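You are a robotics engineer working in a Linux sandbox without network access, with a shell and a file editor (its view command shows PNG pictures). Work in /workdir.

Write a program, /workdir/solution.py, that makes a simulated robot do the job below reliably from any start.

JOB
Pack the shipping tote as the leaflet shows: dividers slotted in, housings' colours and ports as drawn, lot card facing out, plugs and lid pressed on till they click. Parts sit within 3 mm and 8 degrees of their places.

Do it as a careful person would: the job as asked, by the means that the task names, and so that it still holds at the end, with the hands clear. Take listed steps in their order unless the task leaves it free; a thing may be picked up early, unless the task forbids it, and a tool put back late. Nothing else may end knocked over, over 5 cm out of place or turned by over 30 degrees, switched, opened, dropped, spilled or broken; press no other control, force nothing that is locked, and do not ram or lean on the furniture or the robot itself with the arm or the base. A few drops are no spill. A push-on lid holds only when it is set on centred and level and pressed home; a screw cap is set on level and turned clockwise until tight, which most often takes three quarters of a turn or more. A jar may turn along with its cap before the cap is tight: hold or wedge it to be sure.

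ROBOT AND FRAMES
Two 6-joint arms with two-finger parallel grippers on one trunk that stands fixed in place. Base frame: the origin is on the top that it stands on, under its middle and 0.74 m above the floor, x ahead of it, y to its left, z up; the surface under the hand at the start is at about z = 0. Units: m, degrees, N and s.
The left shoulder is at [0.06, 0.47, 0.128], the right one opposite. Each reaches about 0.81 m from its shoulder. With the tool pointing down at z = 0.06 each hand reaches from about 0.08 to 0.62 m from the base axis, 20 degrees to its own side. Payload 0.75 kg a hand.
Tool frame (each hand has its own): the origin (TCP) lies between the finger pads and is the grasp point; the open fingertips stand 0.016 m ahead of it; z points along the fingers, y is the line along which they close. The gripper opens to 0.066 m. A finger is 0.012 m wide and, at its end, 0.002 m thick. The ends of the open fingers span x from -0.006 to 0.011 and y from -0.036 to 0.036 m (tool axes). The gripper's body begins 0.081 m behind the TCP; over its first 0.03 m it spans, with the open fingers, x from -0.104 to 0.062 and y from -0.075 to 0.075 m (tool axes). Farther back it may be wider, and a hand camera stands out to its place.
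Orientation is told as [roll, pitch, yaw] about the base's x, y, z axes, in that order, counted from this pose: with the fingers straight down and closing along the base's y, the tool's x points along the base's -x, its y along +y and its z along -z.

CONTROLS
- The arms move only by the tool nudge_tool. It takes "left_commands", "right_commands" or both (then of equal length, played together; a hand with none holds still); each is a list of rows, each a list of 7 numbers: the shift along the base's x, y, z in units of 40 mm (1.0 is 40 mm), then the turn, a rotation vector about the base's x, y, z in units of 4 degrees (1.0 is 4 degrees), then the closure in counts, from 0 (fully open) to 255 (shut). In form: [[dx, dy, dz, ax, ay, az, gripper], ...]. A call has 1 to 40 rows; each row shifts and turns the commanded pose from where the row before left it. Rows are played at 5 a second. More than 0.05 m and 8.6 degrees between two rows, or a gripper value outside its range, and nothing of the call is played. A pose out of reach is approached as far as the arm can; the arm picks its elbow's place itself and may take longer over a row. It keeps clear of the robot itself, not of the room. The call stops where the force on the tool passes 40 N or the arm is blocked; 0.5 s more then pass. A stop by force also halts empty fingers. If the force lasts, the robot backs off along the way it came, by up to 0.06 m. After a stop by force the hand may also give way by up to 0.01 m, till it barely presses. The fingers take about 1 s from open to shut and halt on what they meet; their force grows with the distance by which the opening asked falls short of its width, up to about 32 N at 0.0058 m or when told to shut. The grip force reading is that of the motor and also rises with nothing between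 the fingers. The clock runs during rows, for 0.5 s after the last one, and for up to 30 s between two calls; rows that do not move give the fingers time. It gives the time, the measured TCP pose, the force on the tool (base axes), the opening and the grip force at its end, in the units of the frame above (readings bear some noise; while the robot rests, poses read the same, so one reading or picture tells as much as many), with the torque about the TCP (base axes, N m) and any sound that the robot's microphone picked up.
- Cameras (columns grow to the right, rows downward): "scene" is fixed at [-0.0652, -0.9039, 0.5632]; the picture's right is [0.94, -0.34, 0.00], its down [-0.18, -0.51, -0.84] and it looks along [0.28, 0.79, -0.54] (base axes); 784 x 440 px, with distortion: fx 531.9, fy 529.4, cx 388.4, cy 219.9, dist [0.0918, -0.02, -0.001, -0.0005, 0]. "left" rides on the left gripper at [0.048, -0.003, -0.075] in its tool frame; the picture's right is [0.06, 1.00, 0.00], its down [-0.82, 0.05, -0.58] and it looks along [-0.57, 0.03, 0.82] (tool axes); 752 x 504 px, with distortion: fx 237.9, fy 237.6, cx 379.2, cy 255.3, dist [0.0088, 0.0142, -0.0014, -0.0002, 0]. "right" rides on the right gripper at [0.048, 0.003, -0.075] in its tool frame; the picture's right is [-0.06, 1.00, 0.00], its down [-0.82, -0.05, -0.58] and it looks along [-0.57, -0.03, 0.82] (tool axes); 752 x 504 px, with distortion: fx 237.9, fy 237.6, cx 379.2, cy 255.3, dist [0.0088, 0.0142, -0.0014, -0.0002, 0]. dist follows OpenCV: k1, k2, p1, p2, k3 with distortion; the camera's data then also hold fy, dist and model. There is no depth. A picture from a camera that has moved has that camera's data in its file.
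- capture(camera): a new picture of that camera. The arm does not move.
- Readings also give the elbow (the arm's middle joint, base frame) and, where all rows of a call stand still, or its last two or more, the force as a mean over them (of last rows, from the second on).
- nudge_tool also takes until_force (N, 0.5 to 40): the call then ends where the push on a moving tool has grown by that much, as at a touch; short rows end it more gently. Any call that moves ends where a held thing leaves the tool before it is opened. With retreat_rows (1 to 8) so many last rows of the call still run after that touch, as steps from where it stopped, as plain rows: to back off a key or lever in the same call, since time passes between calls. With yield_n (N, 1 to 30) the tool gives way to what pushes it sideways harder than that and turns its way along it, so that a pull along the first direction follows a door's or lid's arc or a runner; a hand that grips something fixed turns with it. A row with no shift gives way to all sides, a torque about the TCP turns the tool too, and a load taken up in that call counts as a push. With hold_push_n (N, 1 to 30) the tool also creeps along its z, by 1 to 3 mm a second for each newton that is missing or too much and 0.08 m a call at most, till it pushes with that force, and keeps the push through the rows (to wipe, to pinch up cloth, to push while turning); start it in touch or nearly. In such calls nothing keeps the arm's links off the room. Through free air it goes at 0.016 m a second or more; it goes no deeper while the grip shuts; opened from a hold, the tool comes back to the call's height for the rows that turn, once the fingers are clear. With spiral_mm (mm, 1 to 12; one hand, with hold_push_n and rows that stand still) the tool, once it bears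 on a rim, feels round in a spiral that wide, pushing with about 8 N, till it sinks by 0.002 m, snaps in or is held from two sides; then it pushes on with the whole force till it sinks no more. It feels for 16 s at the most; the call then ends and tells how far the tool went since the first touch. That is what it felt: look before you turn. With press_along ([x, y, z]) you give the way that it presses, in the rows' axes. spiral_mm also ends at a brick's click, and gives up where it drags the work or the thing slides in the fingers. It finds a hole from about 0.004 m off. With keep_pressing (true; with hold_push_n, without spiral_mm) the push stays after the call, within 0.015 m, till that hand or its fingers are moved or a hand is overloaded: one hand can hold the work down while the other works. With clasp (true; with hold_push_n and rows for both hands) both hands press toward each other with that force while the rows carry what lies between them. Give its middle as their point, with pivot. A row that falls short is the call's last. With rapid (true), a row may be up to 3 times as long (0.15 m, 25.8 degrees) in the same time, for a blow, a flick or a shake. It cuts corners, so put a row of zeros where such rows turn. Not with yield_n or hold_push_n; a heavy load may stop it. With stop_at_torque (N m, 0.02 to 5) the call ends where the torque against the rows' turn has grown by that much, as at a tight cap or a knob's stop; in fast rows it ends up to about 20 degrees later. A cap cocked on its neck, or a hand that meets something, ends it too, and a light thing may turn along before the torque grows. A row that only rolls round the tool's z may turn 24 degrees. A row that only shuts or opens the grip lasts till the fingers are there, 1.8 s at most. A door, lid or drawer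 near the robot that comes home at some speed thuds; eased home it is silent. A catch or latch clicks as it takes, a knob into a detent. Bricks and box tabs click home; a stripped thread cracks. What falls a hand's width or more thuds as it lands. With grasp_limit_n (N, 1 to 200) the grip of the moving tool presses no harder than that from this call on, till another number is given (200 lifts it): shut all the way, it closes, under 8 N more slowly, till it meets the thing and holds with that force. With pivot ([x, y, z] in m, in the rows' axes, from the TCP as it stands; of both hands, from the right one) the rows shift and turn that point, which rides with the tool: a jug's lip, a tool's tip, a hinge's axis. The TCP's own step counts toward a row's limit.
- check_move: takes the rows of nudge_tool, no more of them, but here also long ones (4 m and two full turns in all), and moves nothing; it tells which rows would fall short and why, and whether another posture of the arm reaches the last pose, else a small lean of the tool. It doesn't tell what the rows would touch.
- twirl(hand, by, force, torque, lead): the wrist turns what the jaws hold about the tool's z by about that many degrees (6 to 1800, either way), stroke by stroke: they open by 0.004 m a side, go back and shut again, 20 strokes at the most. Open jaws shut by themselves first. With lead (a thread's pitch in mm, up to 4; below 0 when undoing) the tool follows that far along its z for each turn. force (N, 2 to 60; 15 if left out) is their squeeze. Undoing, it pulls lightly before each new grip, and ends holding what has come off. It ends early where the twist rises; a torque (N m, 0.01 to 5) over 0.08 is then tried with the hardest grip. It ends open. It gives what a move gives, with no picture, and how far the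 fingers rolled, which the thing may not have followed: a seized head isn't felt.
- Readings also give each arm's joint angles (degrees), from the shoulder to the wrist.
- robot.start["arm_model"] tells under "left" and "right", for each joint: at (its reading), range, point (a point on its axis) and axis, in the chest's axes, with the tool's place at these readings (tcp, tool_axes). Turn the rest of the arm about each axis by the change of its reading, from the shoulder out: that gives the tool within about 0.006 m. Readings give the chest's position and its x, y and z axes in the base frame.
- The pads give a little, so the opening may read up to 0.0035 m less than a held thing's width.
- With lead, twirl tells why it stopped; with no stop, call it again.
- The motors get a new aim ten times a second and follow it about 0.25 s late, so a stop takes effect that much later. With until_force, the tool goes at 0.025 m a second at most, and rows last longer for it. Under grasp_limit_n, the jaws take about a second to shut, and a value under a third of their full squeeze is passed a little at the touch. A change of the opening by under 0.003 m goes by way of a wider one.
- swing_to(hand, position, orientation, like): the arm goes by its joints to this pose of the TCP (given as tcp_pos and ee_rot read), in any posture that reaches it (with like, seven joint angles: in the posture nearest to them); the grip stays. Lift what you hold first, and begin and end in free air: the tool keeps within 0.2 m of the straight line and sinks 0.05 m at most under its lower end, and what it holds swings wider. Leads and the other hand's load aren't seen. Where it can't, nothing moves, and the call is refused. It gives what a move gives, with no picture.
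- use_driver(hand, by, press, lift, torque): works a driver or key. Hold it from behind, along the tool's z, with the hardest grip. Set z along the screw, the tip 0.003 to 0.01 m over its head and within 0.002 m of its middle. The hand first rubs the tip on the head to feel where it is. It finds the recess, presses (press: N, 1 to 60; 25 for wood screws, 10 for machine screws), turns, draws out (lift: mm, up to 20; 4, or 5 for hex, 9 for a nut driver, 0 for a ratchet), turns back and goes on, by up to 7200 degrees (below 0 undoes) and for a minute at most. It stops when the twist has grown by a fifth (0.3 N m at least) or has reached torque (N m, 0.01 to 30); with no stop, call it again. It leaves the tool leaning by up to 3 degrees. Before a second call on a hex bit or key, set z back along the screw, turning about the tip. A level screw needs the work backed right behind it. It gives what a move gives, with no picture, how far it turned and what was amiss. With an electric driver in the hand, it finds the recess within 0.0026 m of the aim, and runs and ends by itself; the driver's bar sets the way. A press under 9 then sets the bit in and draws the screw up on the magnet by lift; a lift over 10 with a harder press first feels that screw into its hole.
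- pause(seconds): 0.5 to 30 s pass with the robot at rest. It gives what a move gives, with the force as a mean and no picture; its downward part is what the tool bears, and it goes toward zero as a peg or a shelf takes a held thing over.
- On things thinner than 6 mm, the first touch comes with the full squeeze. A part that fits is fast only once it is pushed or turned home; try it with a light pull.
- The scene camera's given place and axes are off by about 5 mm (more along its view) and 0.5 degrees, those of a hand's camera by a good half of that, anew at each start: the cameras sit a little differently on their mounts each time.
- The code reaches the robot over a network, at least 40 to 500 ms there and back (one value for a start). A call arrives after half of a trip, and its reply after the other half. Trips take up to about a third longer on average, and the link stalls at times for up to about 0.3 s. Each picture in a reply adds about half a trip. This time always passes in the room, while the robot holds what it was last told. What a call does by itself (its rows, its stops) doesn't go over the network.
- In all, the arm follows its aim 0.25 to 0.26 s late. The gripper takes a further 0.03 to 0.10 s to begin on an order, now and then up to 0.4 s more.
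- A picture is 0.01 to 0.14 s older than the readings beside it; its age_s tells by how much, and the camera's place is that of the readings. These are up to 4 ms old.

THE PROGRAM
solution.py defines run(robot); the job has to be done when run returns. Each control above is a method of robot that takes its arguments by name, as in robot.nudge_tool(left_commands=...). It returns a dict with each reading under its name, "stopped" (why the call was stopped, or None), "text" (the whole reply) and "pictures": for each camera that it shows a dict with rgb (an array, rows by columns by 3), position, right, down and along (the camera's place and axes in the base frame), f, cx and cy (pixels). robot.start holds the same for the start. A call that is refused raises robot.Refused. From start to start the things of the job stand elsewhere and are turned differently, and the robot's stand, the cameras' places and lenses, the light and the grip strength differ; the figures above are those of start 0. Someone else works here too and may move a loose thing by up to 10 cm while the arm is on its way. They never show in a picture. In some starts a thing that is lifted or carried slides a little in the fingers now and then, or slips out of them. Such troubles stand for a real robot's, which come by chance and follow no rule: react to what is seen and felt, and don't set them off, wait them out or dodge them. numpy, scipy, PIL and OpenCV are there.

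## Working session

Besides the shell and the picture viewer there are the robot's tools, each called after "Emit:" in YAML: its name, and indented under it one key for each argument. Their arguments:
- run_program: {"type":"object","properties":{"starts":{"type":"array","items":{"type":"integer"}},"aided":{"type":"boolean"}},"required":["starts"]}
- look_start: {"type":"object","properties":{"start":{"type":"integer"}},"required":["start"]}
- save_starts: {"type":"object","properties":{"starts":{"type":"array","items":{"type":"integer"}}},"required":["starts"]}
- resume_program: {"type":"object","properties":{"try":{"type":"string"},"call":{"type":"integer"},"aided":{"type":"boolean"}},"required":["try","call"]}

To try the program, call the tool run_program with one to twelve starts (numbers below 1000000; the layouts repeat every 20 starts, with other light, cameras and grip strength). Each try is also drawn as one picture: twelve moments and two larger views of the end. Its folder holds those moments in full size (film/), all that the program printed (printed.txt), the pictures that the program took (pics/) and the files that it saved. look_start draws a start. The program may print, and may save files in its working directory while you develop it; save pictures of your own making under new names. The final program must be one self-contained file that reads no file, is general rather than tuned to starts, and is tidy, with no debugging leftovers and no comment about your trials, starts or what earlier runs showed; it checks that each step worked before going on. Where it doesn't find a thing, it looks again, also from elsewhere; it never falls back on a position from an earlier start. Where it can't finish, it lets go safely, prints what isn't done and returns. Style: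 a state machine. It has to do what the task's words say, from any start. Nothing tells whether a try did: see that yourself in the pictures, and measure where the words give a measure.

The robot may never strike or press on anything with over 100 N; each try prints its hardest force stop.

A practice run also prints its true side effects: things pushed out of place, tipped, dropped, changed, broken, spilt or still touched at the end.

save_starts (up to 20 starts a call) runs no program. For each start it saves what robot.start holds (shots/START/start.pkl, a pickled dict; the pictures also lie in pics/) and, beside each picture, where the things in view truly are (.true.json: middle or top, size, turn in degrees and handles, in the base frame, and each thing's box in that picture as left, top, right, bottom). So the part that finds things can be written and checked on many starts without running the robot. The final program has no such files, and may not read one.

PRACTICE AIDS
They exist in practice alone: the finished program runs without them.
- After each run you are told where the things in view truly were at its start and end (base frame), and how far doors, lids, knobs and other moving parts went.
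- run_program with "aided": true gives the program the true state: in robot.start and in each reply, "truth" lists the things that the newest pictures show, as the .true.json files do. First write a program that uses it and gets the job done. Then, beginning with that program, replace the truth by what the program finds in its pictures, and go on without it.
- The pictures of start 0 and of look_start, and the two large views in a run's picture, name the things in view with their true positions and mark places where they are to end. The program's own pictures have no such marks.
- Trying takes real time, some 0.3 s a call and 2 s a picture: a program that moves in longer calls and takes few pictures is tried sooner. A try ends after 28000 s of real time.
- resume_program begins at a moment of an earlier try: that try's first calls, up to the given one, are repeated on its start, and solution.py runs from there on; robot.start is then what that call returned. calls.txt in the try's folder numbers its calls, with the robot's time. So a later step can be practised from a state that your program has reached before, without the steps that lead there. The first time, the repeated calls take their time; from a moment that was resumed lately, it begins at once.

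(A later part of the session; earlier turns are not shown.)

```bash
cd /workdir && R=$(ls runs | grep ^025); ./judge $R; ./ev $R | sed 's/ plugR//g;s/longL shorL shorL//'; python3 - <<'E'
import sys;sys.path.insert(0,'dev')
from rp import *
L=recs('025_start42');last=None
for n,(m,k,r) in enumerate(L):
    for t in r.get('truth',[]):
        if t['name']=='divider holder':
            if last is None or np.linalg.norm(np.subtract(t['centre'],last))>0.005: print(n,t['centre'],t['yaw'],t['tilt']);last=t['centre']
E
```

```text
start20 long 1.2/0 shor 0.8/0 valv 1.9/0 port(5!) 1.9/5 lot 0.7/0 tote(0!) 0.0/0 | tote moves
start32 long 1.1/0 shor 0.9/0 valv 1.3/1 port(5!) 2.0/2 lot 0.1/1 tote(0!) 0.0/0 | tote moves 157:7
start35 long 0.8/0 shor 1.3/0 valv 1.3/0 port(5!) 1.6/1 lot 0.9/0 tote(0!) 0.0/0 | tote moves
start36 long 1.1/0 shor 0.8/0 valv 1.7/0 port 1.8/2 lot 0.3/0 tote 0.9/0 | tote moves
start41 long 0.8/0 shor 1.7/0 valv 1.5/1 port(5!) 1.4/2 lot 2.3/4 tote(0!) 0.0/0 | tote moves
start42 long 0.8/0 shor 1.2/0 valv 1.7/0 port 1.9/3 lot 0.4/0 tote 0.2/0 | tote moves 617:13
start43 long 0.9/0 shor 0.6/0 valv 1.4/0 port(5!) 2.1/2 lot 1.8/6 tote(0!) 0.0/0 | tote moves
start44 long 0.7/0 shor 1.1/1 valv 1.8/1 port(5!) 1.8/0 lot 1.1/0 tote(0!) 0.0/0 | tote moves
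== 025_start20
  purpR purpL purpR | 237 oranR c0.9 l3: s253 S ok oranR | 294 oranR c3.9 l15 RELAY: oranL plugL | 485 lotL c1.7 l15: <498 read> h!502 S ok p!517 p!517 p!519 ok lid(L [565 The tote is packed.]
== 025_start32
  purpR purpR purpR oranR oranR oranL | 494 lotL c3.8 l15: <508 read> h!512 S ok p!526 p!526 p!529 p!529 p!532 ok lid(L [582 The tote is packed.]
== 025_start35
  purpL | 183 purpR c2.2 l15: s204 S ok | 217 purpR c0.8 l0 RELAY: purpL | 257 oranR c1.0 l3: m!262 oranR | 288 oranR c3.3 l15 RELAY: oranL | 330 oranR c1.1 l0 RELAY: oranL plugL | 520 lotL c0.5 l0: <535 read> h!539 S ok p!551 p!551 p!553 ok lid(L [591 The tote is packed.]
== 025_start36
[10 prepare: the leaflet's stand is not in sight]  purpR purpL purpL oranR | 253 oranR c2.1 l15: [260 pick: the orange SLIP] EX271+ oranR | 299 oranR c1.1 l0 RELAY: oranL | 487 lotL c11.5 l30: <502 read> h!506 S ok p!533 p!536 [536 The lot card is not in its place.] EX543+ BAD543 | 543 lotL c0.4 l0: <554 read> S ok ok | 576 lid(L c0.0 l0: h!591 h!597 s606 h!611 S ok [631 The tote is packed.]
== 025_start41
 longL shorL | 123 shorL c0.1 l0: [134 insert: the short divider slipped out of the fin] EX143+ | 143 shorL c7.8 l45 PASS FALLEN: <167 carry INSERT r 0.2> S ok purpR | 223 purpR c1.5 l3: m!227 | 227 purpR c2.2 l15: s250 S ok | 272 purpR c0.6 l0 RELAY: purpL oranR oranL oranR | 573 lotL c8.8 l30: <586 read> h!590 S ok ok lid(L [646 The tote is packed.]
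== 025_start42
  | 153 purpR c1.7 l3: [163 insert: the right arm was stopped: it fell short] <166 carry INSERT r 1.6> S ok purpR | 210 purpR c2.0 l15 RELAY: purpL oranR oranR | 300 oranR c0.6 l0 RELAY: | 318 oranL c0.5 l3: s338 s349 S ok | 364 c0.0 l0: m!367 | 490 c0.2 l5 RELAY FALLEN: | 505 c8.2 l55 RELAY FALLEN: plugL | 542 lotL c0.6 l0: <560 read> [562 insert: the lot card has turned in the fingers] <565 carry INSERT l 0.8> <569 read> [571 insert: the tote is not where it was] <574 carry INSERT l 1.0> <578 read> [580 insert: the tote is not where it was] <583 carry SET_DOWN l 0.4> | 592 lotR c1.3 l0: <605 read> [607 insert: the tote is not where it was] <610 carry INSERT r 2.4> <614 read> [622 insert: the tote is not where it was] <625 carry SET_DOWN r 0.7> | 632 lotL c2.0 l15: [643 pick: the lot card SLIPers] EX654+ | 654 lotR c9.4 l45 PASS FALLEN: <684 carry INSERT l 0.4> <688 read> h!690 s693 s699 s707 S ok p!727 p!727 p!730 p!733 ok lid(L [776 The tote is packed.]
== 025_start43
  purpR purpL purpR oranR oranL | 316 oranR c2.6 l0 RELAY: oranL | 487 c0.0 l0 RELAY: plugL | 533 lotL c12.3 l30: <545 read> S ok p!564 ok lid(L [606 The tote is packed.]
== 025_start44
| 56 longL c0.1 l0: s85 S ok shorL shorL purpR purpR | 229 purpR c3.3 l15 RELAY: purpL oranR oranR oranR plugL | 492 lotL c2.0 l15: <511 read> h!515 s524 h!529 s536 h!541 S ok ok lid(L [600 The tote is packed.]
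```

```bash
cd /workdir && ./lg 025_start42 542 563 130; python3 - <<'E'
import sys;sys.path.insert(0,'dev')
from rp import *
run='025_start42';L=recs(run)
ns=[n for n in range(544,563) if L[n][0]=='capture']
for n in range(545,556):
    r=L[n][2]
    if L[n][0]!='capture': print(n,r['left_tcp_pos'],r['left_width'],r['left_wrist_force'],truth(L,n,'lot',ymax=1))
mont([pic(run,n) for n in ns[:6]],3,'v/m.png',0.65,list(map(str,ns)))
E
```

```text
542 tote left 0.94 317 [ 0.1 -0.1 -0.1 0.1 -0. 0. ]
542 packed 0.89 50 [-0.4 0.2 1. 0.2 -1.2 -0.1] 
542 packed 0.98 59 [-0.8 0.2 0.6 1.3 -0.1 -0.3] 
542 CHECK True 2
542 CHOOSE t=795 lot (265,365,25 y98) [ 0. -80.2] left cost 0.6 lean 0 
544 measure left 0.91 53 [-1. 0.6 0.4 -6.3 -1. -1.7] 
546 measure left 0.91 59 [ 1.1 -2.8 0.3 -3.9 -0.5 0.5] 
553 grip 1.5
555 at [-2.6 3.2 54.3 -0.8 1.2 0.1] F [-2.1 3.9 -1.8] w1.5 
557 held right 0.95 21 [-2.9 3.2 4.2 1.8 1.8 0.3] 
558 at [ 8.3 -5.5 61.1 -3.9 1.8 -10.1] F [-0.1 1.5 0.6] w1.5 
559 held right 0.95 20 [ 0.7 0.4 -0.9 0.3 -0.1 -0.3] 
560 at [ -8.4 11.4 63. -6.8 -0.7 -178.9] F [0.9 0. 0.5] w1.5 
560 NOTE read
561 tote right FAIL 0.60 249
561 tote right FAIL 0.61 251
561 tote right FAIL 0.61 250
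561 tote right 0.60 249 [ 1.5 0. -1.2 -0. -0.2 -0.1]
561 held right 1.00 24 [-2.4 2.2 -2.7 1.2 0.2 0.2] 
562 tote left 0.79 127 [ 0.6 -0.2 0.2 -0.1 -0.1 -0.2]
562 held left 0.58 45 [-0. 1. 0. 0.9 0. -0.4] 
562 PRINT insert: the lot card has turned in the fingers
545 [0.2579, 0.3687, 0.0738] 0.0176 [0.6, -0.1, 0.7] lot [260 366  25] y-83 t7 z[ 5 45]
547 [0.2589, 0.368, 0.0742] 0.0176 [2.0, -1.0, 0.0] lot [260 366  25] y-83 t7 z[ 5 45]
548 [0.2581, 0.3685, 0.0479] 0.0176 [-0.6, 0.5, 1.0] lot [260 366  25] y-83 t7 z[ 5 45]
549 [0.2582, 0.3685, 0.0523] 0.0176 [2.2, -0.8, -0.5] lot [260 366  25] y-83 t7 z[ 5 45]
550 [0.2569, 0.3693, 0.048] 0.0176 [-0.3, 0.6, 1.3] lot [260 366  25] y-83 t7 z[ 5 45]
551 [0.2581, 0.3681, 0.0523] 0.0176 [-0.3, -0.6, -0.5] lot [260 366  25] y-83 t7 z[ 5 45]
552 [0.2577, 0.369, 0.0502] 0.0176 [0.0, 0.6, 0.8] lot [260 366  25] y-83 t7 z[ 5 45]
553 [0.2577, 0.369, 0.0496] 0.0015 [-1.7, 0.4, 0.5] lot [260 366  25] y-83 t10 z[ 5 45]
554 [0.2573, 0.3691, 0.1059] 0.0015 [0.7, -0.3, -4.0] lot [259 365  81] y-83 t10 z[ 61 101]
555 [0.2749, 0.0424, 0.1062] 0.0015 [-2.1, 3.9, -1.8] lot [273  47  82] y96 t3 z[ 61 104]
```

View /workdir/v/m.png

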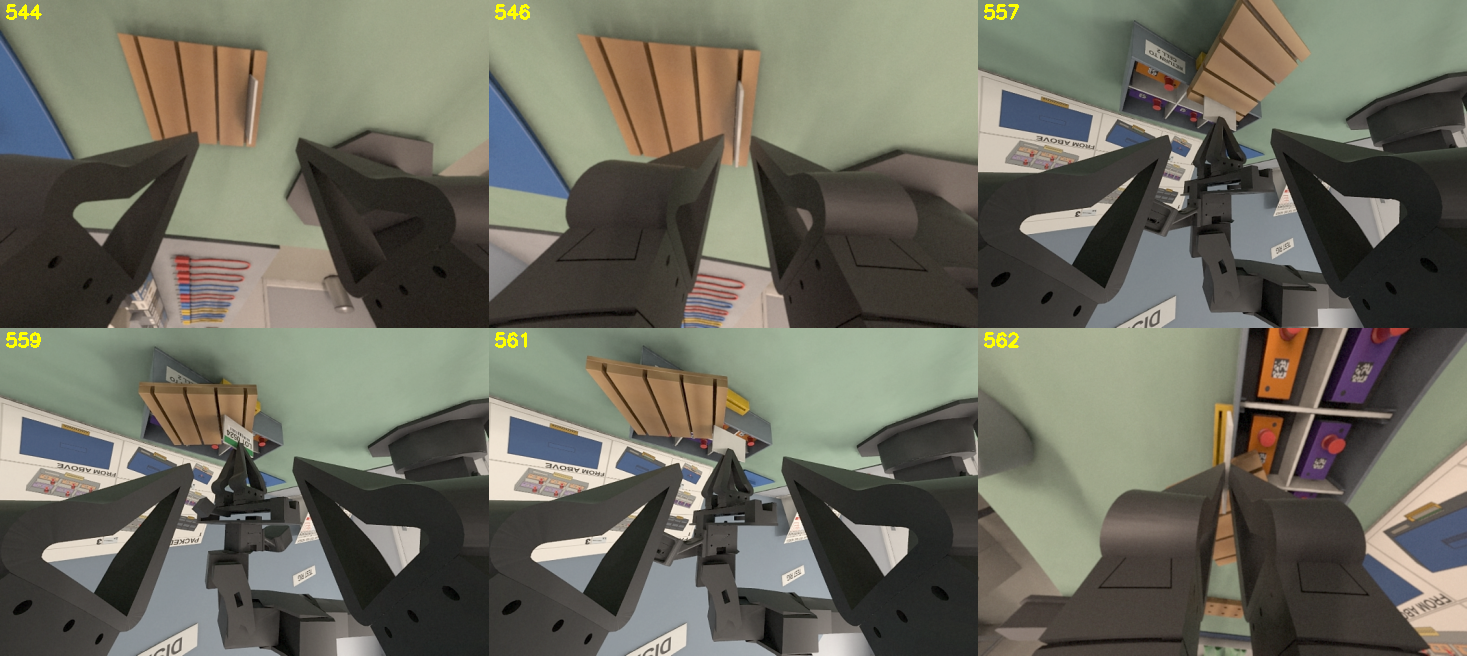

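```bash
cd /workdir && wc -l src/*.py && cat src/88_handler.py
```

```text
   158 src/10_geometry.py
   327 src/20_shapes.py
   293 src/30_vision.py
    85 src/40_calibration.py
   263 src/50_arm.py
   230 src/60_recognition.py
   177 src/70_scene.py
   335 src/80_planner.py
   162 src/85_surveyor.py
   366 src/88_handler.py
   220 src/90_packer.py
  2616 total


# ------------------------------------------------------------------ handling

@dataclass(eq=False)
class Place:
    """A part's pose in the tote, how far above that it first may touch, and its push.

    A divider passes the rim turned by its skew, which gives both its ends room. A housing
    goes in with a lean away from the wall, which gives the finger room; it is a plug's carrier.
    """
    shape: Shape
    pose: np.ndarray
    entry: float
    push: float
    clicks: bool = False
    skew: float = 0.0
    lean: float = 0.0
    carrier: "Place" = None

    def target(self, tote):
        return tote @ self.pose @ turn_x(self.lean)


PURPLE_ROW, ORANGE_ROW = (
    [Place(shape, shift(x, side * 0.033, 0.004), 0.005, 3, lean=side * 2.5 * DEG)
     for x in (-0.076, 0.0, 0.076)] for shape, side in ((PURPLE_HOUSING, 1), (ORANGE_HOUSING, -1)))
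STEPS = (
    [Place(LONG_DIVIDER, shift(z=0.009), 0.032, 6, skew=14 * DEG)],
    [Place(SHORT_DIVIDER, standing(x, 0, 90 * DEG, 0.009), 0.032, 6, skew=22 * DEG)
     for x in (-0.038, 0.038)],
    PURPLE_ROW,
    ORANGE_ROW,
    [Place(PLUG, carrier.pose @ shift(*PORT - PLUG_STEM * UP), 0.006, 13, clicks=True, carrier=carrier)
     for carrier in PURPLE_ROW + ORANGE_ROW],
    [Place(CARD, shift(0, -0.0802, 0.008), 0.012, 4)],
    [Place(LID, shift(z=0.043), 0.007, 22, clicks=True)],
)


def squared(pose, grip):
    """A part's pose in tool axes, once the pads have centred and squared it."""
    between = pose @ grip.frame
    axis = between[:3, 1] * np.sign(between[1, 1])
    return shift(y=-between[1, 3]) @ turned_about(pose, between[:3, 3], np.cross(axis, (0, 1, 0)))


def nearest_alike(shape, pose, wanted):
    return min(shape.alike(pose), key=lambda alike: length(difference(alike, wanted)[3:]))


class Handler:
    """Picks parts up, carries them and sets them in, measuring before each touch."""

    def __init__(self, scene, planner):
        self.scene, self.planner = scene, planner

    def measure(self, arm, view, part, mm):
        """Fits a loose part anew; tells if it is still there, and turned as it was."""
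        settled = part.corners[:, 2].min() < 3 * MM and abs(part.pose[2, :3]).max() > 0.995
        lean = 0.3 if settled else 3
        doubt = (on_table(part.pose, mm, mm, 0.5 if settled or part.upright else 1.5, lean)
                 + self.scene.calibration.doubt(arm.name, arm.q, part.pose))
        screens = [solid for solid in self.scene.obstacles(but=part)
                   if nearby([solid], part.middle, 0.1)]
        fit = best_match(view, part, doubt, screens)
        shown = contrast(view, Thing(part.shape, fit.pose))
        if fit.good() and (shown is None or shown > (FAINT if part.shape.twins == 1 else -FAINT)):
            part.pose = fit.pose
            return True
        self.scene.forget(part)
        self.scene.notice(view)
        self.scene.leads.append(([part.shape], part.middle))
        return False

    def measure_held(self, arm, viewer, view):
        """Fits a held part, which may have slid in the fingers; tells if it fits."""
        held, into = arm.held.within(arm.tool), adjoint(inverse(arm.held.pose) @ shift(*FINGERTIP))
        doubt = arm.held.doubt + into @ spread(0.15, 0.2) @ into.T
        if viewer is not arm:
            doubt = doubt + spread(0.6, 0.3)
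        edge_on = held.shape.colour & WHITE and abs(apply(inverse(held.pose), view.eye)[1]) < 0.02
        unseen = np.array([1, 0, 1, 0, 1, 0]) * (0.99 if edge_on else 0)
        screens = self.scene.tote_solids() + self.scene.screens(viewer, loads=False)
        fit = match(view, held, doubt * np.outer(1 - unseen, 1 - unseen), screens, search=False)
        if not (fit.good(0.9) or edge_on):
            slid = doubt + into @ spread((6, 0.3, 4), (0.5, 10, 0.5)) @ into.T
            other = best_match(view, held, slid, screens)
            fit = other if other.share + other.weakest > fit.share + fit.weakest + 0.25 else fit
        if fit.good():
            arm.held.pose = inverse(arm.tool) @ fit.pose
            arm.held.doubt = fit.covariance + doubt * np.outer(unseen, unseen)
        return fit.good()

    def measure_packed(self, view, thing, mm=1.0, degrees=1.5):
        """Fits a part in the tote anew; tells if it fits."""
        screens = [] if thing.shape is LID else self.scene.tote_solids(but=thing)
        others = [arm.held.within(arm.tool) for arm in self.scene.arms if arm.held]
        others += filter(self.scene.in_tote, self.scene.loose)
        screens += [solid for other in others for solid in other.solids]
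        fit = best_match(view, thing.within(self.scene.tote), spread(mm, degrees), screens)
        if fit.good():
            thing.pose = inverse(self.scene.tote) @ fit.pose
        return fit.good()

    def opening(self, pose, width, part=None):
        """As wide as there is room for at a pose, up to 8 mm on either side of a part."""
        near = nearby(self.scene.obstacles(but=part), pose[:3, 3], 0.15)
        room = clearance(apply(pose, finger_points(width)), near)
        return min(width + 2 * np.clip(room, 3 * MM, 8 * MM), WIDEST)

    def take(self, arm, part, grip):
        """Shuts the fingers on a part; tells if they hold it."""
        in_hand = squared(inverse(arm.tool) @ part.pose, grip)
        opened = arm.asked_opening
        arm.grip(0)
        if not max(grip.width - 0.004, grip.width / 4) < arm.opening < grip.width + 0.002:
            arm.mishaps.append(arm.q)
            arm.grip(opened)
            return False
        into = adjoint(inverse(in_hand) @ shift(*FINGERTIP))
        doubt = into @ spread((1 + part.shape.body.half[0] * 10, 0.5, 0.7), (1, 1.5, 1)) @ into.T
        arm.held = Load(part.shape, in_hand, doubt=doubt, width=arm.opening)
        return True

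    def hover(self, arm, pose, height=HOVER):
        if not self.planner.travel(arm, raised(pose, height)):
            arm.mishaps.append(arm.posture(pose))
            raise Trouble(f"there is no way for the {arm.name} hand")

    def reach(self, part, leg):
        """Takes the fingers down to a part, looking twice on the way; tells if it is there."""
        arm = leg.arm
        part.pose = leg.source
        self.hover(arm, part.pose @ leg.grasp)
        if not self.measure(arm, self.scene.look(arm), part, 3):
            return False
        if length(difference(part.pose, leg.source)[:3]) > 0.012:
            return False
        arm.asked_opening = (leg.grip.width if leg.slides
                             else self.opening(part.pose @ leg.grasp, leg.grip.width, part))
        arm.move(raised(part.pose @ leg.grasp, 0.024))
        if not self.measure(arm, self.scene.look(arm), part, 1):
            return False
        goal = part.pose @ leg.grasp
        arm.settle(raised(goal, 0.02), across=1.2 * MM, height=6 * MM, tries=3)
        arm.move(goal, 0.04)
        arm.settle(goal, across=1.5 * MM, height=MM, tries=3)
        flat = leg.slides or np.ptp(part.corners[:, 2]) < 6 * MM
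        arm.touch_down(4 * MM if flat else arm.tool[2, 3] - goal[2, 3] - 0.5 * MM)
        return True

    def pick(self, part, leg):
        """Grips a part and lifts it; tells if it has it."""
        if not (self.reach(part, leg) and self.take(leg.arm, part, leg.grip)):
            return False
        self.scene.forget(part)
        if not leg.wants_only_a_push:
            leg.arm.move(raised(leg.arm.tool, HOVER), 0.08)
        return True

    def drag(self, part, leg):
        if self.reach(part, leg):
            leg.arm.wipe(leg.target[:3, 3] - leg.source[:3, 3], 2.5)
            part.pose = leg.arm.tool @ inverse(leg.grasp)
            self.scene.calibration.tote_touched()

    def hand_over(self, leg):
        """Holds a part out, and has the other hand take it."""
        giver, taker, grasp = leg.arm, leg.taker.arm, leg.taker.grasp

        def goal(back):
            return giver.tool @ giver.held.pose @ grasp @ shift(z=-back)

        if not self.planner.travel(giver, leg.target @ leg.grasp):
            raise Trouble("there is no way to the other hand")
        self.measure_held(giver, giver, self.scene.look(giver))
        if not self.planner.travel(taker, goal(0.06), alone=False):
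            raise Trouble("the other hand cannot get at the part")
        giver.held.doubt = giver.held.doubt + spread(2, 0.7)
        taker.asked_opening = leg.taker.grip.width + 0.016
        for back in (0.03, 0.0):
            if not self.measure_held(giver, taker, self.scene.look(taker)):
                giver.grip(0)
            taker.move(goal(back), 0.04)
            taker.settle(goal(back), across=1.2 * MM, height=1.2 * MM, tries=4)
        if not self.take(taker, giver.held.within(giver.tool), leg.taker.grip):
            taker.move(goal(0.06))
            raise Trouble("the other hand did not get hold of the part")
        giver.held = None
        giver.grip(giver.opening + 0.016)
        giver.move(giver.tool @ shift(z=-0.06))

    def observe(self, arm, target):
        """Brings the other hand to where it sees a held part from the side; tells if it could."""
        height, slants = 0.075, ((35, 0.25), (35, 0.3), (25, 0.35))
        if arm.held.shape is LID:
            height, slants = 0.005, ((41, 0.32), (35, 0.36), (28, 0.4))
        viewer, subject = self.scene.other(arm), np.r_[target[:2, 3], height]
        azimuths = bearing(viewer, subject) + np.array([0, 20, -20, 40, -40, 60, -60]) * DEG
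        poses = [viewpoint(subject, azimuth, elevation * DEG, distance)
                 for (elevation, distance), azimuth in product(slants, azimuths)
                 if abs(np.sin(azimuth - heading(target))) > 0.5]
        return self.planner.view_from(viewer, poses, alone=False, room=0.03)

    def read_card(self, arm):
        """Shows the other hand a held card, if need be both sides, to learn where its print is."""
        viewer, straight = self.scene.other(arm), arm.q

        def read():
            view = self.scene.look(viewer)
            if not self.measure_held(arm, viewer, view):
                return False
            card = faced([view], arm.held.within(arm.tool))
            arm.held.pose = inverse(arm.tool) @ card.pose
            return (contrast(view, card) or 0) > PLAIN

        if not read() and self.planner.go(
                arm, np.r_[straight[:5], self.planner.freer_roll(arm, 170 * DEG)]):
            if not (read() and self.planner.go(arm, straight)):
                raise Trouble("the lot card's print cannot be made out")

    def sight(self, arm, viewers, place):
        """Measures the tote and the held part in the same pictures; tells if the tote is seen."""
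        seen = []
        for viewer in viewers:
            view = self.scene.look(viewer)
            hidden = viewer is arm and place.shape is LID
            tracked = len(viewers) == 1 if hidden else self.scene.follow_tote(viewer, view)
            if place.carrier:
                housing = self.scene.filled[place.carrier]
                self.measure_packed(view, housing, (0.7, 0.7, 0.2), (0.3, 0.3, 1))
                # The port mirrors the plug's red, which would spoil the plug's outline.
                view.cover(apply(self.scene.tote @ housing.pose, PORT + 5 * MM * compass(12)), 2)
            seen.append((tracked, self.measure_held(arm, viewer, view)))
        tote_seen, part_seen = np.any(seen, axis=0)
        if not part_seen:
            arm.grip(0)
        return tote_seen

    def goal(self, leg, place):
        """The tool's pose when the held part is seated."""
        target = place.target(self.scene.tote)
        if place.carrier:
            housing = self.scene.filled[place.carrier].within(self.scene.tote)
            target[:2, 3] = apply(housing.pose, PORT)[:2]
        target = nearest_alike(place.shape, target, leg.target)
        if length(difference(target, leg.target)[:3]) > 0.02:
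            raise Trouble("the tote has moved")
        return self.holding(leg, target)

    @staticmethod
    def holding(leg, pose):
        """The tool's pose when the held part has this one."""
        if length(as_step(leg.arm.held.pose @ leg.grasp)[3:]) > 9 * DEG:
            raise Trouble(f"the {leg.shape.name} has turned in the fingers")
        return pose @ inverse(leg.arm.held.pose)

    def insert(self, leg, place):
        """Lines the held part up over its place, seats it and lets go."""
        arm, viewers = leg.arm, [leg.arm]
        if leg.wants_only_a_push:
            if self.snap(arm, place, 2 * MM, feel=True):
                return self.release(arm)
            arm.move(raised(arm.tool, HOVER), 0.08)
        self.hover(arm, self.goal(leg, place), HOVER + 0.01)
        if place.shape.colour & (WHITE | BLUE) and self.observe(arm, leg.target):
            viewers.insert(0, self.scene.other(arm))
            if place.shape is CARD:
                self.read_card(arm)
        for attempt in range(4):
            if not self.sight(arm, viewers, place):
                arm.mishaps.append(arm.q)
                raise Trouble("the tote is not where it was")
            lift = place.entry + (0.016 if place.skew else 0.007)
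            arm.move(raised(self.goal(leg, place), lift), 0.06)
            if self.sight(arm, viewers, place) or attempt:
                if place.skew:
                    self.pass_rim(arm, raised(self.goal(leg, place), place.entry), place.skew)
                    self.sight(arm, viewers, place)
                if self.seat(arm, self.goal(leg, place), place, feel=attempt > 1):
                    return self.release(arm)
            arm.move(raised(self.goal(leg, place), HOVER), 0.06)
        raise Trouble(f"the {place.shape.name} does not go in")

    def pass_rim(self, arm, goal, skew):
        """Takes a divider, turned aside, down between the walls to just above a pose."""
        foot = arm.held.pose[:3, 3]
        self.scene.calibration.tote_touched()
        arm.settle(arm.undipped(raised(goal, 0.007), 0.007), foot, 1.2 * MM, 2.5 * MM)
        straight = arm.q[5]
        arm.roll_to(self.planner.freer_roll(arm, skew))
        for aim in (5.5, 7, 7):
            height = -arm.miss(goal, foot)[2]
            if height > 7.5 * MM:
                arm.dip(max(height - aim * MM, MM))
        arm.roll_to(straight)

    def seat(self, arm, goal, place, feel):
        """Dips the part into its place, feeling round if asked to; tells if it is home."""
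        foot, clicks = arm.held.pose[:3, 3], arm.clicks

        def height():
            return -arm.miss(goal, foot)[2]

        def home():
            return height() < 0.4 * place.entry

        def entered():
            return height() < place.entry - 2.5 * MM

        def blocked():
            return arm.touches if place.skew or place.clicks else arm.force[2] > 6

        self.scene.calibration.tote_touched()
        arm.settle(arm.undipped(raised(goal, place.entry), 3.5 * MM), foot, twist=0.5 * DEG)
        for _ in range(3):
            if not (entered() or blocked()):
                arm.dip(min(height() - place.entry + 3.5 * MM, 6 * MM))
        if place.clicks:
            return arm.clicks > clicks or self.snap(arm, place, height(), feel)
        if place.lean and (entered() or not blocked()):
            arm.push(place.push, foot, height())
        elif entered() and not (place.skew and blocked()):
            arm.press(place.push, height())
        if feel and not (place.skew or home()):
            arm.press(6, height(), spiral_mm=3)
        return home()

    @staticmethod
    def snap(arm, place, depth, feel):
        """Pushes a part down, if need be harder or feeling round; tells if it clicked."""
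        clicks = arm.clicks
        for newtons in (place.push, place.push + 8):
            if arm.clicks == clicks:
                arm.push(newtons, arm.held.pose[:3, 3], depth)
        if feel and arm.clicks == clicks:
            arm.press(place.push + 2, depth, spiral_mm=3)
        return arm.clicks > clicks

    def unburden(self, arm):
        """Lowers and lets go of a part that has brought the tote up with it."""
        for _ in range(12):
            if arm.moment < 0.5 * arm.FRICTION:
                arm.dip(6 * MM)
        self.release(arm)

    def release(self, arm):
        arm.held = None
        arm.grip(self.opening(arm.tool, arm.opening))
        arm.move(raised(arm.tool, HOVER), 0.08)

    def set_down(self, leg):
        """Stands the held part on the table."""
        arm = leg.arm
        self.hover(arm, self.holding(leg, leg.target))
        self.measure_held(arm, arm, self.scene.look(arm))
        goal, foot = self.holding(leg, leg.target), arm.held.pose[:3, 3]
        arm.move(raised(goal, 0.005), 0.06)
        for _ in range(4):
            height = -arm.miss(goal, foot)[2]
            if height > 0.7 * MM:
                arm.dip(height)
        part = arm.held.within(arm.tool)
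        self.release(arm)
        self.scene.remember(part)
```

```bash
cd /workdir && cat src/90_packer.py
```

```text
# ------------------------------------------------------------------- packing

class State(Enum):
    PREPARE = auto()
    CHOOSE = auto()
    PICK = auto()
    DRAG = auto()
    CARRY = auto()
    HAND_OVER = auto()
    INSERT = auto()
    SET_DOWN = auto()
    CHECK = auto()
    INSPECT = auto()
    RECOVER = auto()
    LEAVE = auto()
    DONE = auto()


class Packer:
    """The state machine. Each state is a method that returns the next state."""
    PATIENCE = 14

    def __init__(self, robot):
        self.scene = Scene(robot)
        self.planner = Planner(self.scene)
        self.surveyor = Surveyor(self.scene, self.planner)
        self.handler = Handler(self.scene, self.planner)
        self.prepared = self.inspected = False
        self.part = self.place = self.leg = None
        self.attempts = self.most = 0

    def run(self):
        state = State.PREPARE
        while state is not State.DONE:
            try:
                state = getattr(self, state.name.lower())()
            except Trouble as trouble:
                print(f"{state.name.lower()}: {trouble}")
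                self.attempts += 1
                if state is State.LEAVE:
                    break
                state = State.RECOVER if self.attempts < self.PATIENCE else State.LEAVE
        missing = [place.shape.name for place in chain(*STEPS) if place not in self.scene.filled]
        print("Not done: " + ", ".join(missing) if missing else "The tote is packed.")

    @property
    def target(self):
        return self.place.target(self.scene.tote)

    def prepare(self):
        self.surveyor.place_cameras()
        self.surveyor.find_leaflet()
        self.surveyor.find_tote()
        self.surveyor.calibrate_arms()
        self.surveyor.survey()
        self.prepared = True
        return State.CHOOSE

    def due(self):
        """The empty places of the first step that is not done."""
        steps = ([place for place in step if place not in self.scene.filled] for step in STEPS)
        return next(filter(None, steps), [])

    def choose(self):
        """Takes the easiest part and place of those that are due."""
        places = self.due()
        if not places or self.attempts >= self.PATIENCE:
            return State.LEAVE
        shape = places[0].shape
        if shape is LID and not self.inspected:
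            return State.INSPECT
        if not self.surveyor.search(shape):
            print(f"No {shape.name} is to be found.")
            return State.LEAVE
        options = []
        for part in self.surveyor.known(shape):
            picks = self.planner.picks(part, 15 if part.upright else 5)
            for place in places:
                leg = self.planner.onto(part, picks, place.target(self.scene.tote))
                ease = (not leg.wants_only_a_push, leg.cost) if leg else (True, np.inf)
                options.append(((not self.scene.in_tote(part), *ease), part, picks, place))
        options.sort(key=lambda option: option[0])
        self.attempts += 1
        for _, self.part, picks, self.place in options:
            self.leg = self.planner.plan(self.part, picks, self.target)
            if self.leg:
                return State.PICK
        _, self.part, _, self.place = options[0]
        self.leg = self.planner.drag(self.part, self.target)
        if self.leg:
            return State.DRAG
        self.surveyor.examine_anew(self.part)
        return State.CHOOSE

    def drag(self):
        self.handler.drag(self.part, self.leg)
        self.planner.withdraw(self.leg.arm)
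        self.surveyor.examine_anew(self.part)
        return State.CHOOSE

    def onward(self):
        if self.leg.final:
            return State.INSERT
        return State.HAND_OVER if self.leg.taker else State.SET_DOWN

    def pick(self):
        if self.handler.pick(self.part, self.leg):
            return self.onward()
        self.planner.withdraw(self.leg.arm)
        if not self.part.upright:
            self.surveyor.examine_anew(self.part)
        return State.CHOOSE

    def hold(self):
        """A leg that begins with the grasp in which the part is held now."""
        leg = self.leg if self.leg.arm.held else self.leg.taker
        return replace(leg, grasp=inverse(leg.arm.held.pose), cost=0.0, final=True, taker=None)

    def carry(self):
        """Plans anew for a part that is in the hand."""
        leg = (self.place in self.due() and self.planner.plan(self.part, [self.hold()], self.target)
               or self.planner.put_aside(self.part, self.hold()))
        if leg is None:
            return State.LEAVE
        self.leg = leg
        return self.onward()

    def hand_over(self):
        self.handler.hand_over(self.leg)
        return State.CARRY

    def insert(self):
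        self.handler.insert(self.leg, self.place)
        return State.CHECK

    def set_down(self):
        self.handler.set_down(self.leg)
        return State.CHOOSE

    def sits(self, place, view):
        """Whether a picture shows a part in its place."""
        thing, room = Thing(place.shape, place.pose), (4 if place.carrier else 2.7) * MM
        if not self.handler.measure_packed(view, thing):
            return False
        off = thing.corners - Thing(place.shape, place.pose).corners
        if length(off.mean(0)) > room or length(off).max() > 1.5 * room:
            return False
        self.scene.filled[place] = thing
        return True

    def verify(self, places, views=()):
        """Looks at packed parts, if need be from all sides; seeks those that are not in place."""
        doubtful = list(places)
        for place in places:
            spot = apply(self.scene.tote, place.pose[:3, 3])
            views = chain(views, self.surveyor.views_round(spot))
            while place in doubtful and (sight := next(views, None)):
                if self.scene.follow_tote(*sight):
                    doubtful = [other for other in doubtful if not self.sits(other, sight[1])]
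            views = ()
        for place in doubtful:
            if place.carrier not in doubtful:
                print(f"The {place.shape.name} is not in its place.")
                del self.scene.filled[place]
                self.surveyor.examine_tote(place.shape)
        return not doubtful

    def check(self):
        arm, place = self.leg.arm, self.place
        self.scene.filled[place] = Thing(place.shape, place.pose)
        arm.grip(WIDEST)
        places = [place] + [place.carrier] * bool(place.carrier)
        if self.verify(places, [(arm, self.scene.look(arm))]) and len(self.scene.filled) > self.most:
            self.most, self.attempts = len(self.scene.filled), 0
        return State.CHOOSE

    def inspect(self):
        """Looks over all that is packed, before the lid hides it."""
        self.inspected = self.verify(list(self.scene.filled))
        return State.CHOOSE

    def recover(self):
        """Frees the hands and finds out what they hold and where things are now."""
        dropped = [arm.held.within(arm.tool) for arm in self.scene.arms if arm.lost_load]
        for arm in self.scene.arms:
            if arm.lost_load:
                self.scene.leads.append(([arm.held.shape], arm.tool[:3, 3]))
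                arm.held = None
                arm.grip(0)
            elif arm.held and arm.burdened:
                self.handler.unburden(arm)
            self.planner.withdraw(arm)
        if not self.prepared:
            return State.PREPARE
        self.scene.calibration.tote_touched()
        self.surveyor.find_tote()
        for thing in dropped:
            if not self.surveyor.examine(thing.shape, thing.middle, 0.13):
                self.surveyor.examine_tote(thing.shape)
        if not any(arm.held for arm in self.scene.arms):
            return State.CHOOSE
        if self.place.carrier in self.scene.filled:
            self.verify([self.place.carrier])
        return State.CARRY

    def leave(self):
        """Lets go of whatever is held and takes both hands clear."""
        for arm in self.scene.arms:
            leg = arm.held and self.planner.put_aside(self.part, self.hold())
            if leg:
                self.handler.set_down(leg)
            self.planner.withdraw(arm)
            self.planner.park(arm)
        return State.DONE


def run(robot):
    Packer(robot).run()
```

```bash
cd /workdir && cat src/20_shapes.py
```

```text
# -------------------------------------------------------------------- shapes

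TABLE, NEUTRAL, WHITE, RED, ORANGE, PURPLE, YELLOW, BLUE, WOOD, DARK, GREEN, ANY = (
    1 << bit for bit in range(12))

# One point of an edge: where it is, the way the edge runs, the normals and depths of
# the faces that meet there, the colours on its inner side and those that must not be
# on its outer side, and whether the inner side is lighter (1) or darker (-1).
EDGE = np.dtype([("at", float, 3), ("run", float, 3), ("face", float, (2, 3)),
                 ("depth", float, 2), ("inner", int), ("not_outer", int),
                 ("lighter", float), ("painted", bool)])
UP = np.array([0.0, 0.0, 1.0])


def edge_points(at, run, face, side, depth, inner, not_outer, lighter, painted):
    points = np.zeros(len(at), EDGE)
    points["at"], points["run"], points["depth"] = at, run, depth
    points["face"][:, 0], points["face"][:, 1] = face, side
    points["inner"], points["not_outer"] = inner, not_outer
    points["lighter"], points["painted"] = lighter, painted
    return points


def line(start, end, face, side, depth=(1, 1), inner=ANY, not_outer=0, lighter=0,
         painted=False):
    start, end = np.array(start, float), np.array(end, float)
    count = max(int(length(end - start) / MM), 3)
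    at = np.linspace(start, end, count)[1:-1]
    return edge_points(at, unit(end - start), face, side, depth, inner, not_outer, lighter,
                       painted)


def compass(count):
    angles = np.linspace(0, 2 * np.pi, count, endpoint=False)
    return np.c_[np.cos(angles), np.sin(angles), 0 * angles]


def circle(x, z, radius, face=UP, inner=ANY, not_outer=0, lighter=0, painted=False):
    """A level circle, given in millimetres."""
    out = compass(int(14 * radius))
    return edge_points(((x, 0, z) + radius * out) * MM, np.cross(UP, out), face, out, (1, 1),
                       inner, not_outer, lighter, painted)


class Block:
    """A box along the axes, given by its ranges in millimetres."""

    def __init__(self, x, y, z):
        self.low, self.high = np.sort(np.array([x, y, z], float)).T * MM
        self.middle, self.half = (self.low + self.high) / 2, (self.high - self.low) / 2
        self.corners = np.array(list(product(*zip(self.low, self.high))))

    def borders(self):
        """Each of the twelve edges as its two ends and its two faces' normals."""
        axes = np.eye(3)
        for (i, j), a, b in product(((2, 0), (2, 1), (0, 1)), (1, -1), (1, -1)):
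            face, side = a * axes[i], b * axes[j]
            middle = self.middle + (face + side) * self.half
            reach = np.cross(face, side) * self.half
            yield middle - reach, middle + reach, face, side

    def edges(self, colour, outlined=True):
        return np.concatenate([
            line(start, end, face, side, (2 * abs(side) @ self.half, 2 * abs(face) @ self.half),
                 colour, colour * outlined, lighter=face[2] > 0)
            for start, end, face, side in self.borders()])

    def mouth(self):
        """The upper edges of a dark hollow of this size."""
        return np.concatenate([line(start, end, face, side, lighter=-1, painted=True)
                               for start, end, face, side in self.borders() if face[2] > 0])

    def skeleton(self, spacing=0.015):
        """Points along its edges."""
        return np.vstack([np.linspace(start, end, int(length(end - start) / spacing) + 2)
                          for start, end, _, _ in self.borders()])

    def distance(self, points):
        beyond = abs(points - self.middle) - self.half
        return length(np.maximum(beyond, 0)) + np.minimum(beyond.max(-1), 0)

    def crossing(self, points, way, margin):
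        """After what shares of a way the rays from points enter and leave it."""
        way = np.where(abs(way) < 1e-9, 1e-9, way)
        a, b = (self.low - margin - points) / way, (self.high + margin - points) / way
        return np.minimum(a, b).max(-1), np.maximum(a, b).min(-1)

    def hides(self, points, eye, margin):
        """Whether it stands between each point and the eye."""
        enter, leave = self.crossing(points, eye - points, margin)
        return (enter < leave) & (enter > 0) & (enter < 1) | (self.distance(points) < -0.6 * MM)


class Drum(Block):
    """An upright cylinder about the origin, given in millimetres."""

    def __init__(self, radius, z):
        super().__init__((-radius, radius), (-radius, radius), z)
        self.radius = radius * MM
        self.corners = np.vstack([(radius * compass(12) + height * UP) * MM for height in z])

    def flanks(self, colour):
        """Lines along its side, two of which make its outline."""
        out = compass(48)
        return np.concatenate([
            line(self.radius * out[k] + self.low * UP, self.radius * out[k] + self.high * UP,
                 out[k - 1], out[k + 1], inner=colour, not_outer=colour)
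            for k in range(0, 48, 2)])

    def distance(self, points):
        return np.maximum(length(points[..., :2]) - self.radius, super().distance(points))

    def crossing(self, points, way, margin):
        enter, leave = super().crossing(points, way, margin)
        speed = np.maximum(length(way[..., :2]), 1e-9)
        nearest = -(points * way)[..., :2].sum(-1) / speed ** 2
        gap = length((points + nearest[..., None] * way)[..., :2])
        half = np.sqrt(np.maximum((self.radius + margin / 2) ** 2 - gap ** 2, 0)) / speed
        return np.maximum(enter, nearest - half), np.minimum(leave, nearest + half)


@dataclass
class Grip:
    """Fingers close along this frame's y and reach so deep past its origin."""
    frame: np.ndarray
    width: float
    depth: float
    cost: float = 0.0


@dataclass
class Mark:
    """A face that is known by a dark spot, or one of a colour, beside a light one."""
    normal: np.ndarray
    dark: np.ndarray
    light: np.ndarray
    colour: int = None


@dataclass(eq=False)
class Shape:
    """A kind of thing. Its origin is the middle of its underside.

    It looks and fits the same in `twins` headings. Rests are the turns in which it
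    may lie on the table, upright first. It is righted by quarter turns about its `axle`.
    """
    name: str
    colour: int
    body: Block
    edges: np.ndarray
    solids: list
    grips: tuple = ()
    twins: int = 1
    rests: tuple = (np.eye(4),)
    mark: Mark = None
    axle: tuple = None

    def alike(self, pose):
        return [pose @ turn_z(2 * np.pi * k / self.twins) for k in range(self.twins)]

    def resting(self, place, turn):
        """Its pose when it lies, so turned, with its middle over a place."""
        corners = apply(turn, np.vstack([solid.corners for solid in self.solids]))
        return place @ shift(*-apply(turn, self.body.middle)[:2], -corners[:, 2].min()) @ turn


@dataclass(eq=False)
class Thing:
    """A shape at a pose; it is unsure while it is not known which way its mark faces."""
    shape: Shape
    pose: np.ndarray
    unsure: bool = False

    @property
    def middle(self):
        return apply(self.pose, self.shape.body.middle)

    @property
    def corners(self):
        return apply(self.pose, np.vstack([solid.corners for solid in self.shape.solids]))

    @property
    def solids(self):
        return [(self.pose, solid) for solid in self.shape.solids]

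    @property
    def upright(self):
        return self.pose[2, 2] > 0.9

    def distance(self, point):
        return self.shape.body.distance(apply(inverse(self.pose), point))

    def within(self, pose):
        """The same thing, told in the frame in which its own frame has this pose."""
        return Thing(self.shape, pose @ self.pose)


def patch(x, y, z):
    """A grid of points over ranges given in millimetres."""
    return np.array(list(product(*(np.unique(np.linspace(*r, 5)) for r in (x, y, z))))) * MM


def plate(name, size, mark, tops, sides, depth=7, colour=WHITE, twins=2):
    """It is held at some places of its top edge, the first by choice, or across its height."""
    long, thick, high = size
    body = Block((-long / 2, long / 2), (-thick / 2, thick / 2), (0, high))
    grips = [Grip(shift(x * MM, 0, (high - 6) * MM), thick * MM, depth * MM, 2 * (abs(x) > tops[0]))
             for x in tops]
    grips += [Grip(shift(x * MM, 0, high / 2 * MM) @ turn_x(90 * DEG), high * MM,
                   (thick / 2 - 1) * MM, abs(x) / 40) for side in sides for x in (side, -side)]
    return Shape(name, colour, body, body.edges(colour), [body], grips, twins,
                 (np.eye(4), turn_x(90 * DEG)), mark)


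def notches(places, z):
    dark = np.vstack([patch((x - 1, x + 1), (-1.5, -1.5), z) for x in places])
    return Mark(np.array([0, -1.0, 0]), dark, dark * (1, 1, -1) + 0.032 * UP)


def housing(name, colour):
    body = Block((-30, 30), (-14, 14), (0, 22))
    port = circle(PORT[0] / MM, 22, 4.4, lighter=-1, painted=True)
    grips = [Grip(standing(0, 0, 90 * DEG, 11 * MM), 60 * MM, 2 * MM, 2)]
    for x in (0, -18, 18):
        at = shift(x * MM, 0, 11 * MM)
        grips += [Grip(at, 28 * MM, -4 * MM, 4 * bool(x)),
                  Grip(at @ turn_x(90 * DEG), 22 * MM, -5 * MM, 4 * bool(x))]
    mark = Mark(UP, patch((-15, -11), (-2, 2), (22, 22)), patch((8, 15), (-3, 3), (22, 22)))
    return Shape(name, colour, body, np.concatenate([body.edges(colour), port]), [body], grips, 1,
                 (np.eye(4), turn_x(90 * DEG), turn_y(90 * DEG)), mark, axle=(1, 0, 0))


def plug():
    solids = [Drum(4, (0, 6)), Drum(7.5, (6, 8.5)), Drum(6.75, (8.5, 21))]
    outline = {"inner": RED, "not_outer": RED}
    edges = [circle(0, 21, 6.75, inner=RED, painted=True), circle(0, 8.2, 7.5, **outline),
             circle(0, 6.2, 7.5, -UP, **outline), circle(0, 0.2, 3.9, -UP, **outline),
             solids[0].flanks(RED), solids[2].flanks(RED)]
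    return Shape("plug", RED, Block((-6, 6), (-6, 6), (4, 21)), np.concatenate(edges), solids,
                 [Grip(shift(z=15.5 * MM), 13.5 * MM, 4 * MM)], 12,
                 (np.eye(4), turn_y(93 * DEG), turn_y(np.pi)), axle=(0, 1, 0))


def lid():
    body = Block((-116, 116), (-68, 68), (7, 10))
    handle, skirt = Block((-35, 35), (-9, 9), (10, 27)), Block((-111, 111), (-63, 63), (0, 7))
    return Shape("lid", BLUE, body, body.edges(BLUE), [body, handle, skirt],
                 [Grip(shift(z=20 * MM), 18 * MM, 5 * MM)], 2, axle=(1, 0, 0))


def tote():
    body = Block((-116, 116), (-68, 68), (0, 50))
    holder = Block((-36, 36), (-85.8, -68), (0, 20))
    walls = [Block((112 * s, 116 * s), (-68, 68), (0, 50)) for s in (1, -1)]
    walls += [Block((-116, 116), (64 * s, 68 * s), (0, 50)) for s in (1, -1)]
    holder_edges = holder.edges(YELLOW)
    top_rim = (holder_edges["at"][:, 1] < -0.07) & (holder_edges["at"][:, 2] > 0.0195)
    edges = [body.edges(NEUTRAL), holder_edges[top_rim],
             Block((-112.4, 112.4), (-64.35, 64.35), (9, 50)).mouth(),
             Block((-30.9, 30.9), (-82.1, -78.3), (2, 20)).mouth()]
    foam = Block((-112, 112), (-64, 64), (0, 9))
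    return Shape("tote", NEUTRAL, body, np.concatenate(edges), walls + [holder, foam])


def obstacle(name, body, colour=ANY):
    return Shape(name, colour, body, body.edges(colour), [body])


PORT = np.array([-13, 0, 22]) * MM
TOTE, PLUG, LID = tote(), plug(), lid()
LONG_DIVIDER = plate("long divider", (222, 3, 32), notches((-38, 38), (19, 29)),
                     (0, -60, 60), (24, 55, 80))
SHORT_DIVIDER = plate("short divider", (126, 3, 32), notches([0], (3, 13)), (19, -19), (15, 45))
GREEN_BAND = Mark(np.array([0, -1.0, 0]), patch((-24, 24), (-1, -1), (27, 39)),
                  patch((-24, 24), (-1, -1), (0, 16)), GREEN)
CARD = plate("lot card", (60, 2, 40), GREEN_BAND, (0, -17, 17), [18], 3.5, WHITE | GREEN, 1)
PURPLE_HOUSING = housing("purple housing", PURPLE)
ORANGE_HOUSING = housing("orange housing", ORANGE)
PARTS = (LONG_DIVIDER, SHORT_DIVIDER, CARD, PURPLE_HOUSING, ORANGE_HOUSING, PLUG, LID)
LEAFLET = obstacle("leaflet", Block((0, 2), (-210, 210), (0, 300)), WHITE)
LEAFLET_LEAN = turn_y(30 * DEG)
WALL = obstacle("wall behind the leaflet", Block((210, 500), (-1000, 1000), (0, 1000)))

FINGERTIP = np.array([3.2, 0, 16]) * MM


def finger_edges(opening):
    """The straight parts of the fingers' outlines, in tool axes."""
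    parts = []
    for s in (1, -1):
        for start, end, side in (((8, 0, 16), (-0.5, 0, 16), (0, -s, 0)),
                                 ((-2.7, 0.4, 11), (-24.2, 6.47, -48), (0, -s, 0)),
                                 ((9.5, 3.2, 13), (15.34, 15.94, -16), (1, 0, 0))):
            ends = (np.array([start, end]) * MM + (0, opening / 2, 0)) * (1, s, 1)
            parts.append(line(*ends, -UP, side, inner=DARK, lighter=-1, painted=True))
    return np.concatenate(parts)


def finger_hulls(opening):
    """Convex sets of points that enclose the fingers, in tool axes."""
    wedge = list(product((-1.5, 9), (0, 2), [16])) + list(product((-28, 23), (5, 33), [-55]))
    knuckle = [(x, y, z) for y in (4, 26) for x, z in
               ((30, -44), (31, -60), (20, -75), (0, -90), (-30, -90), (-30, -55))]
    return [(np.array(hull) * MM + (0, opening / 2, 0)) * (1, s, 1)
            for hull in (wedge, knuckle) for s in (1, -1)]


def finger_points(opening):
    """Points on the fingers' skin, in tool axes."""
    back = np.r_[0:20:4, 20:40:5, 40:75:10]
    rim = [np.c_[x, y, 16 - back] for x in (-2.5 - 0.35 * back, 4 - 0.08 * back, 9 + 0.2 * back)
           for y in (0.1 * back, np.minimum(2 + 0.44 * back, 26))]
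    return np.vstack([(np.vstack(rim) * MM + (0, opening / 2, 0)) * (1, s, 1) for s in (1, -1)])


def finger_solids(opening):
    """Steps that enclose both fingers, in tool axes."""
    half = opening / 2 / MM
    return [Block((-3 - 0.35 * back, 9 + 0.2 * back), (-wide, wide), (16 - back, 16 - front))
            for front, back in ((0, 10), (10, 22), (22, 40), (40, 97))
            for wide in [half + min(2 + 0.44 * back, 26)]]


HAND_SOLIDS = [Block((-44, 24), (-75, 75), (-111, -81)), Block((24, 62), (-15, 15), (-98, -70)),
               Block((-125, -44), (-24, 24), (-158, -95)), Block((-48, 28), (-32, 32), (-225, -111))]
HAND_POINTS = np.vstack([solid.skeleton(0.03) for solid in HAND_SOLIDS])
```

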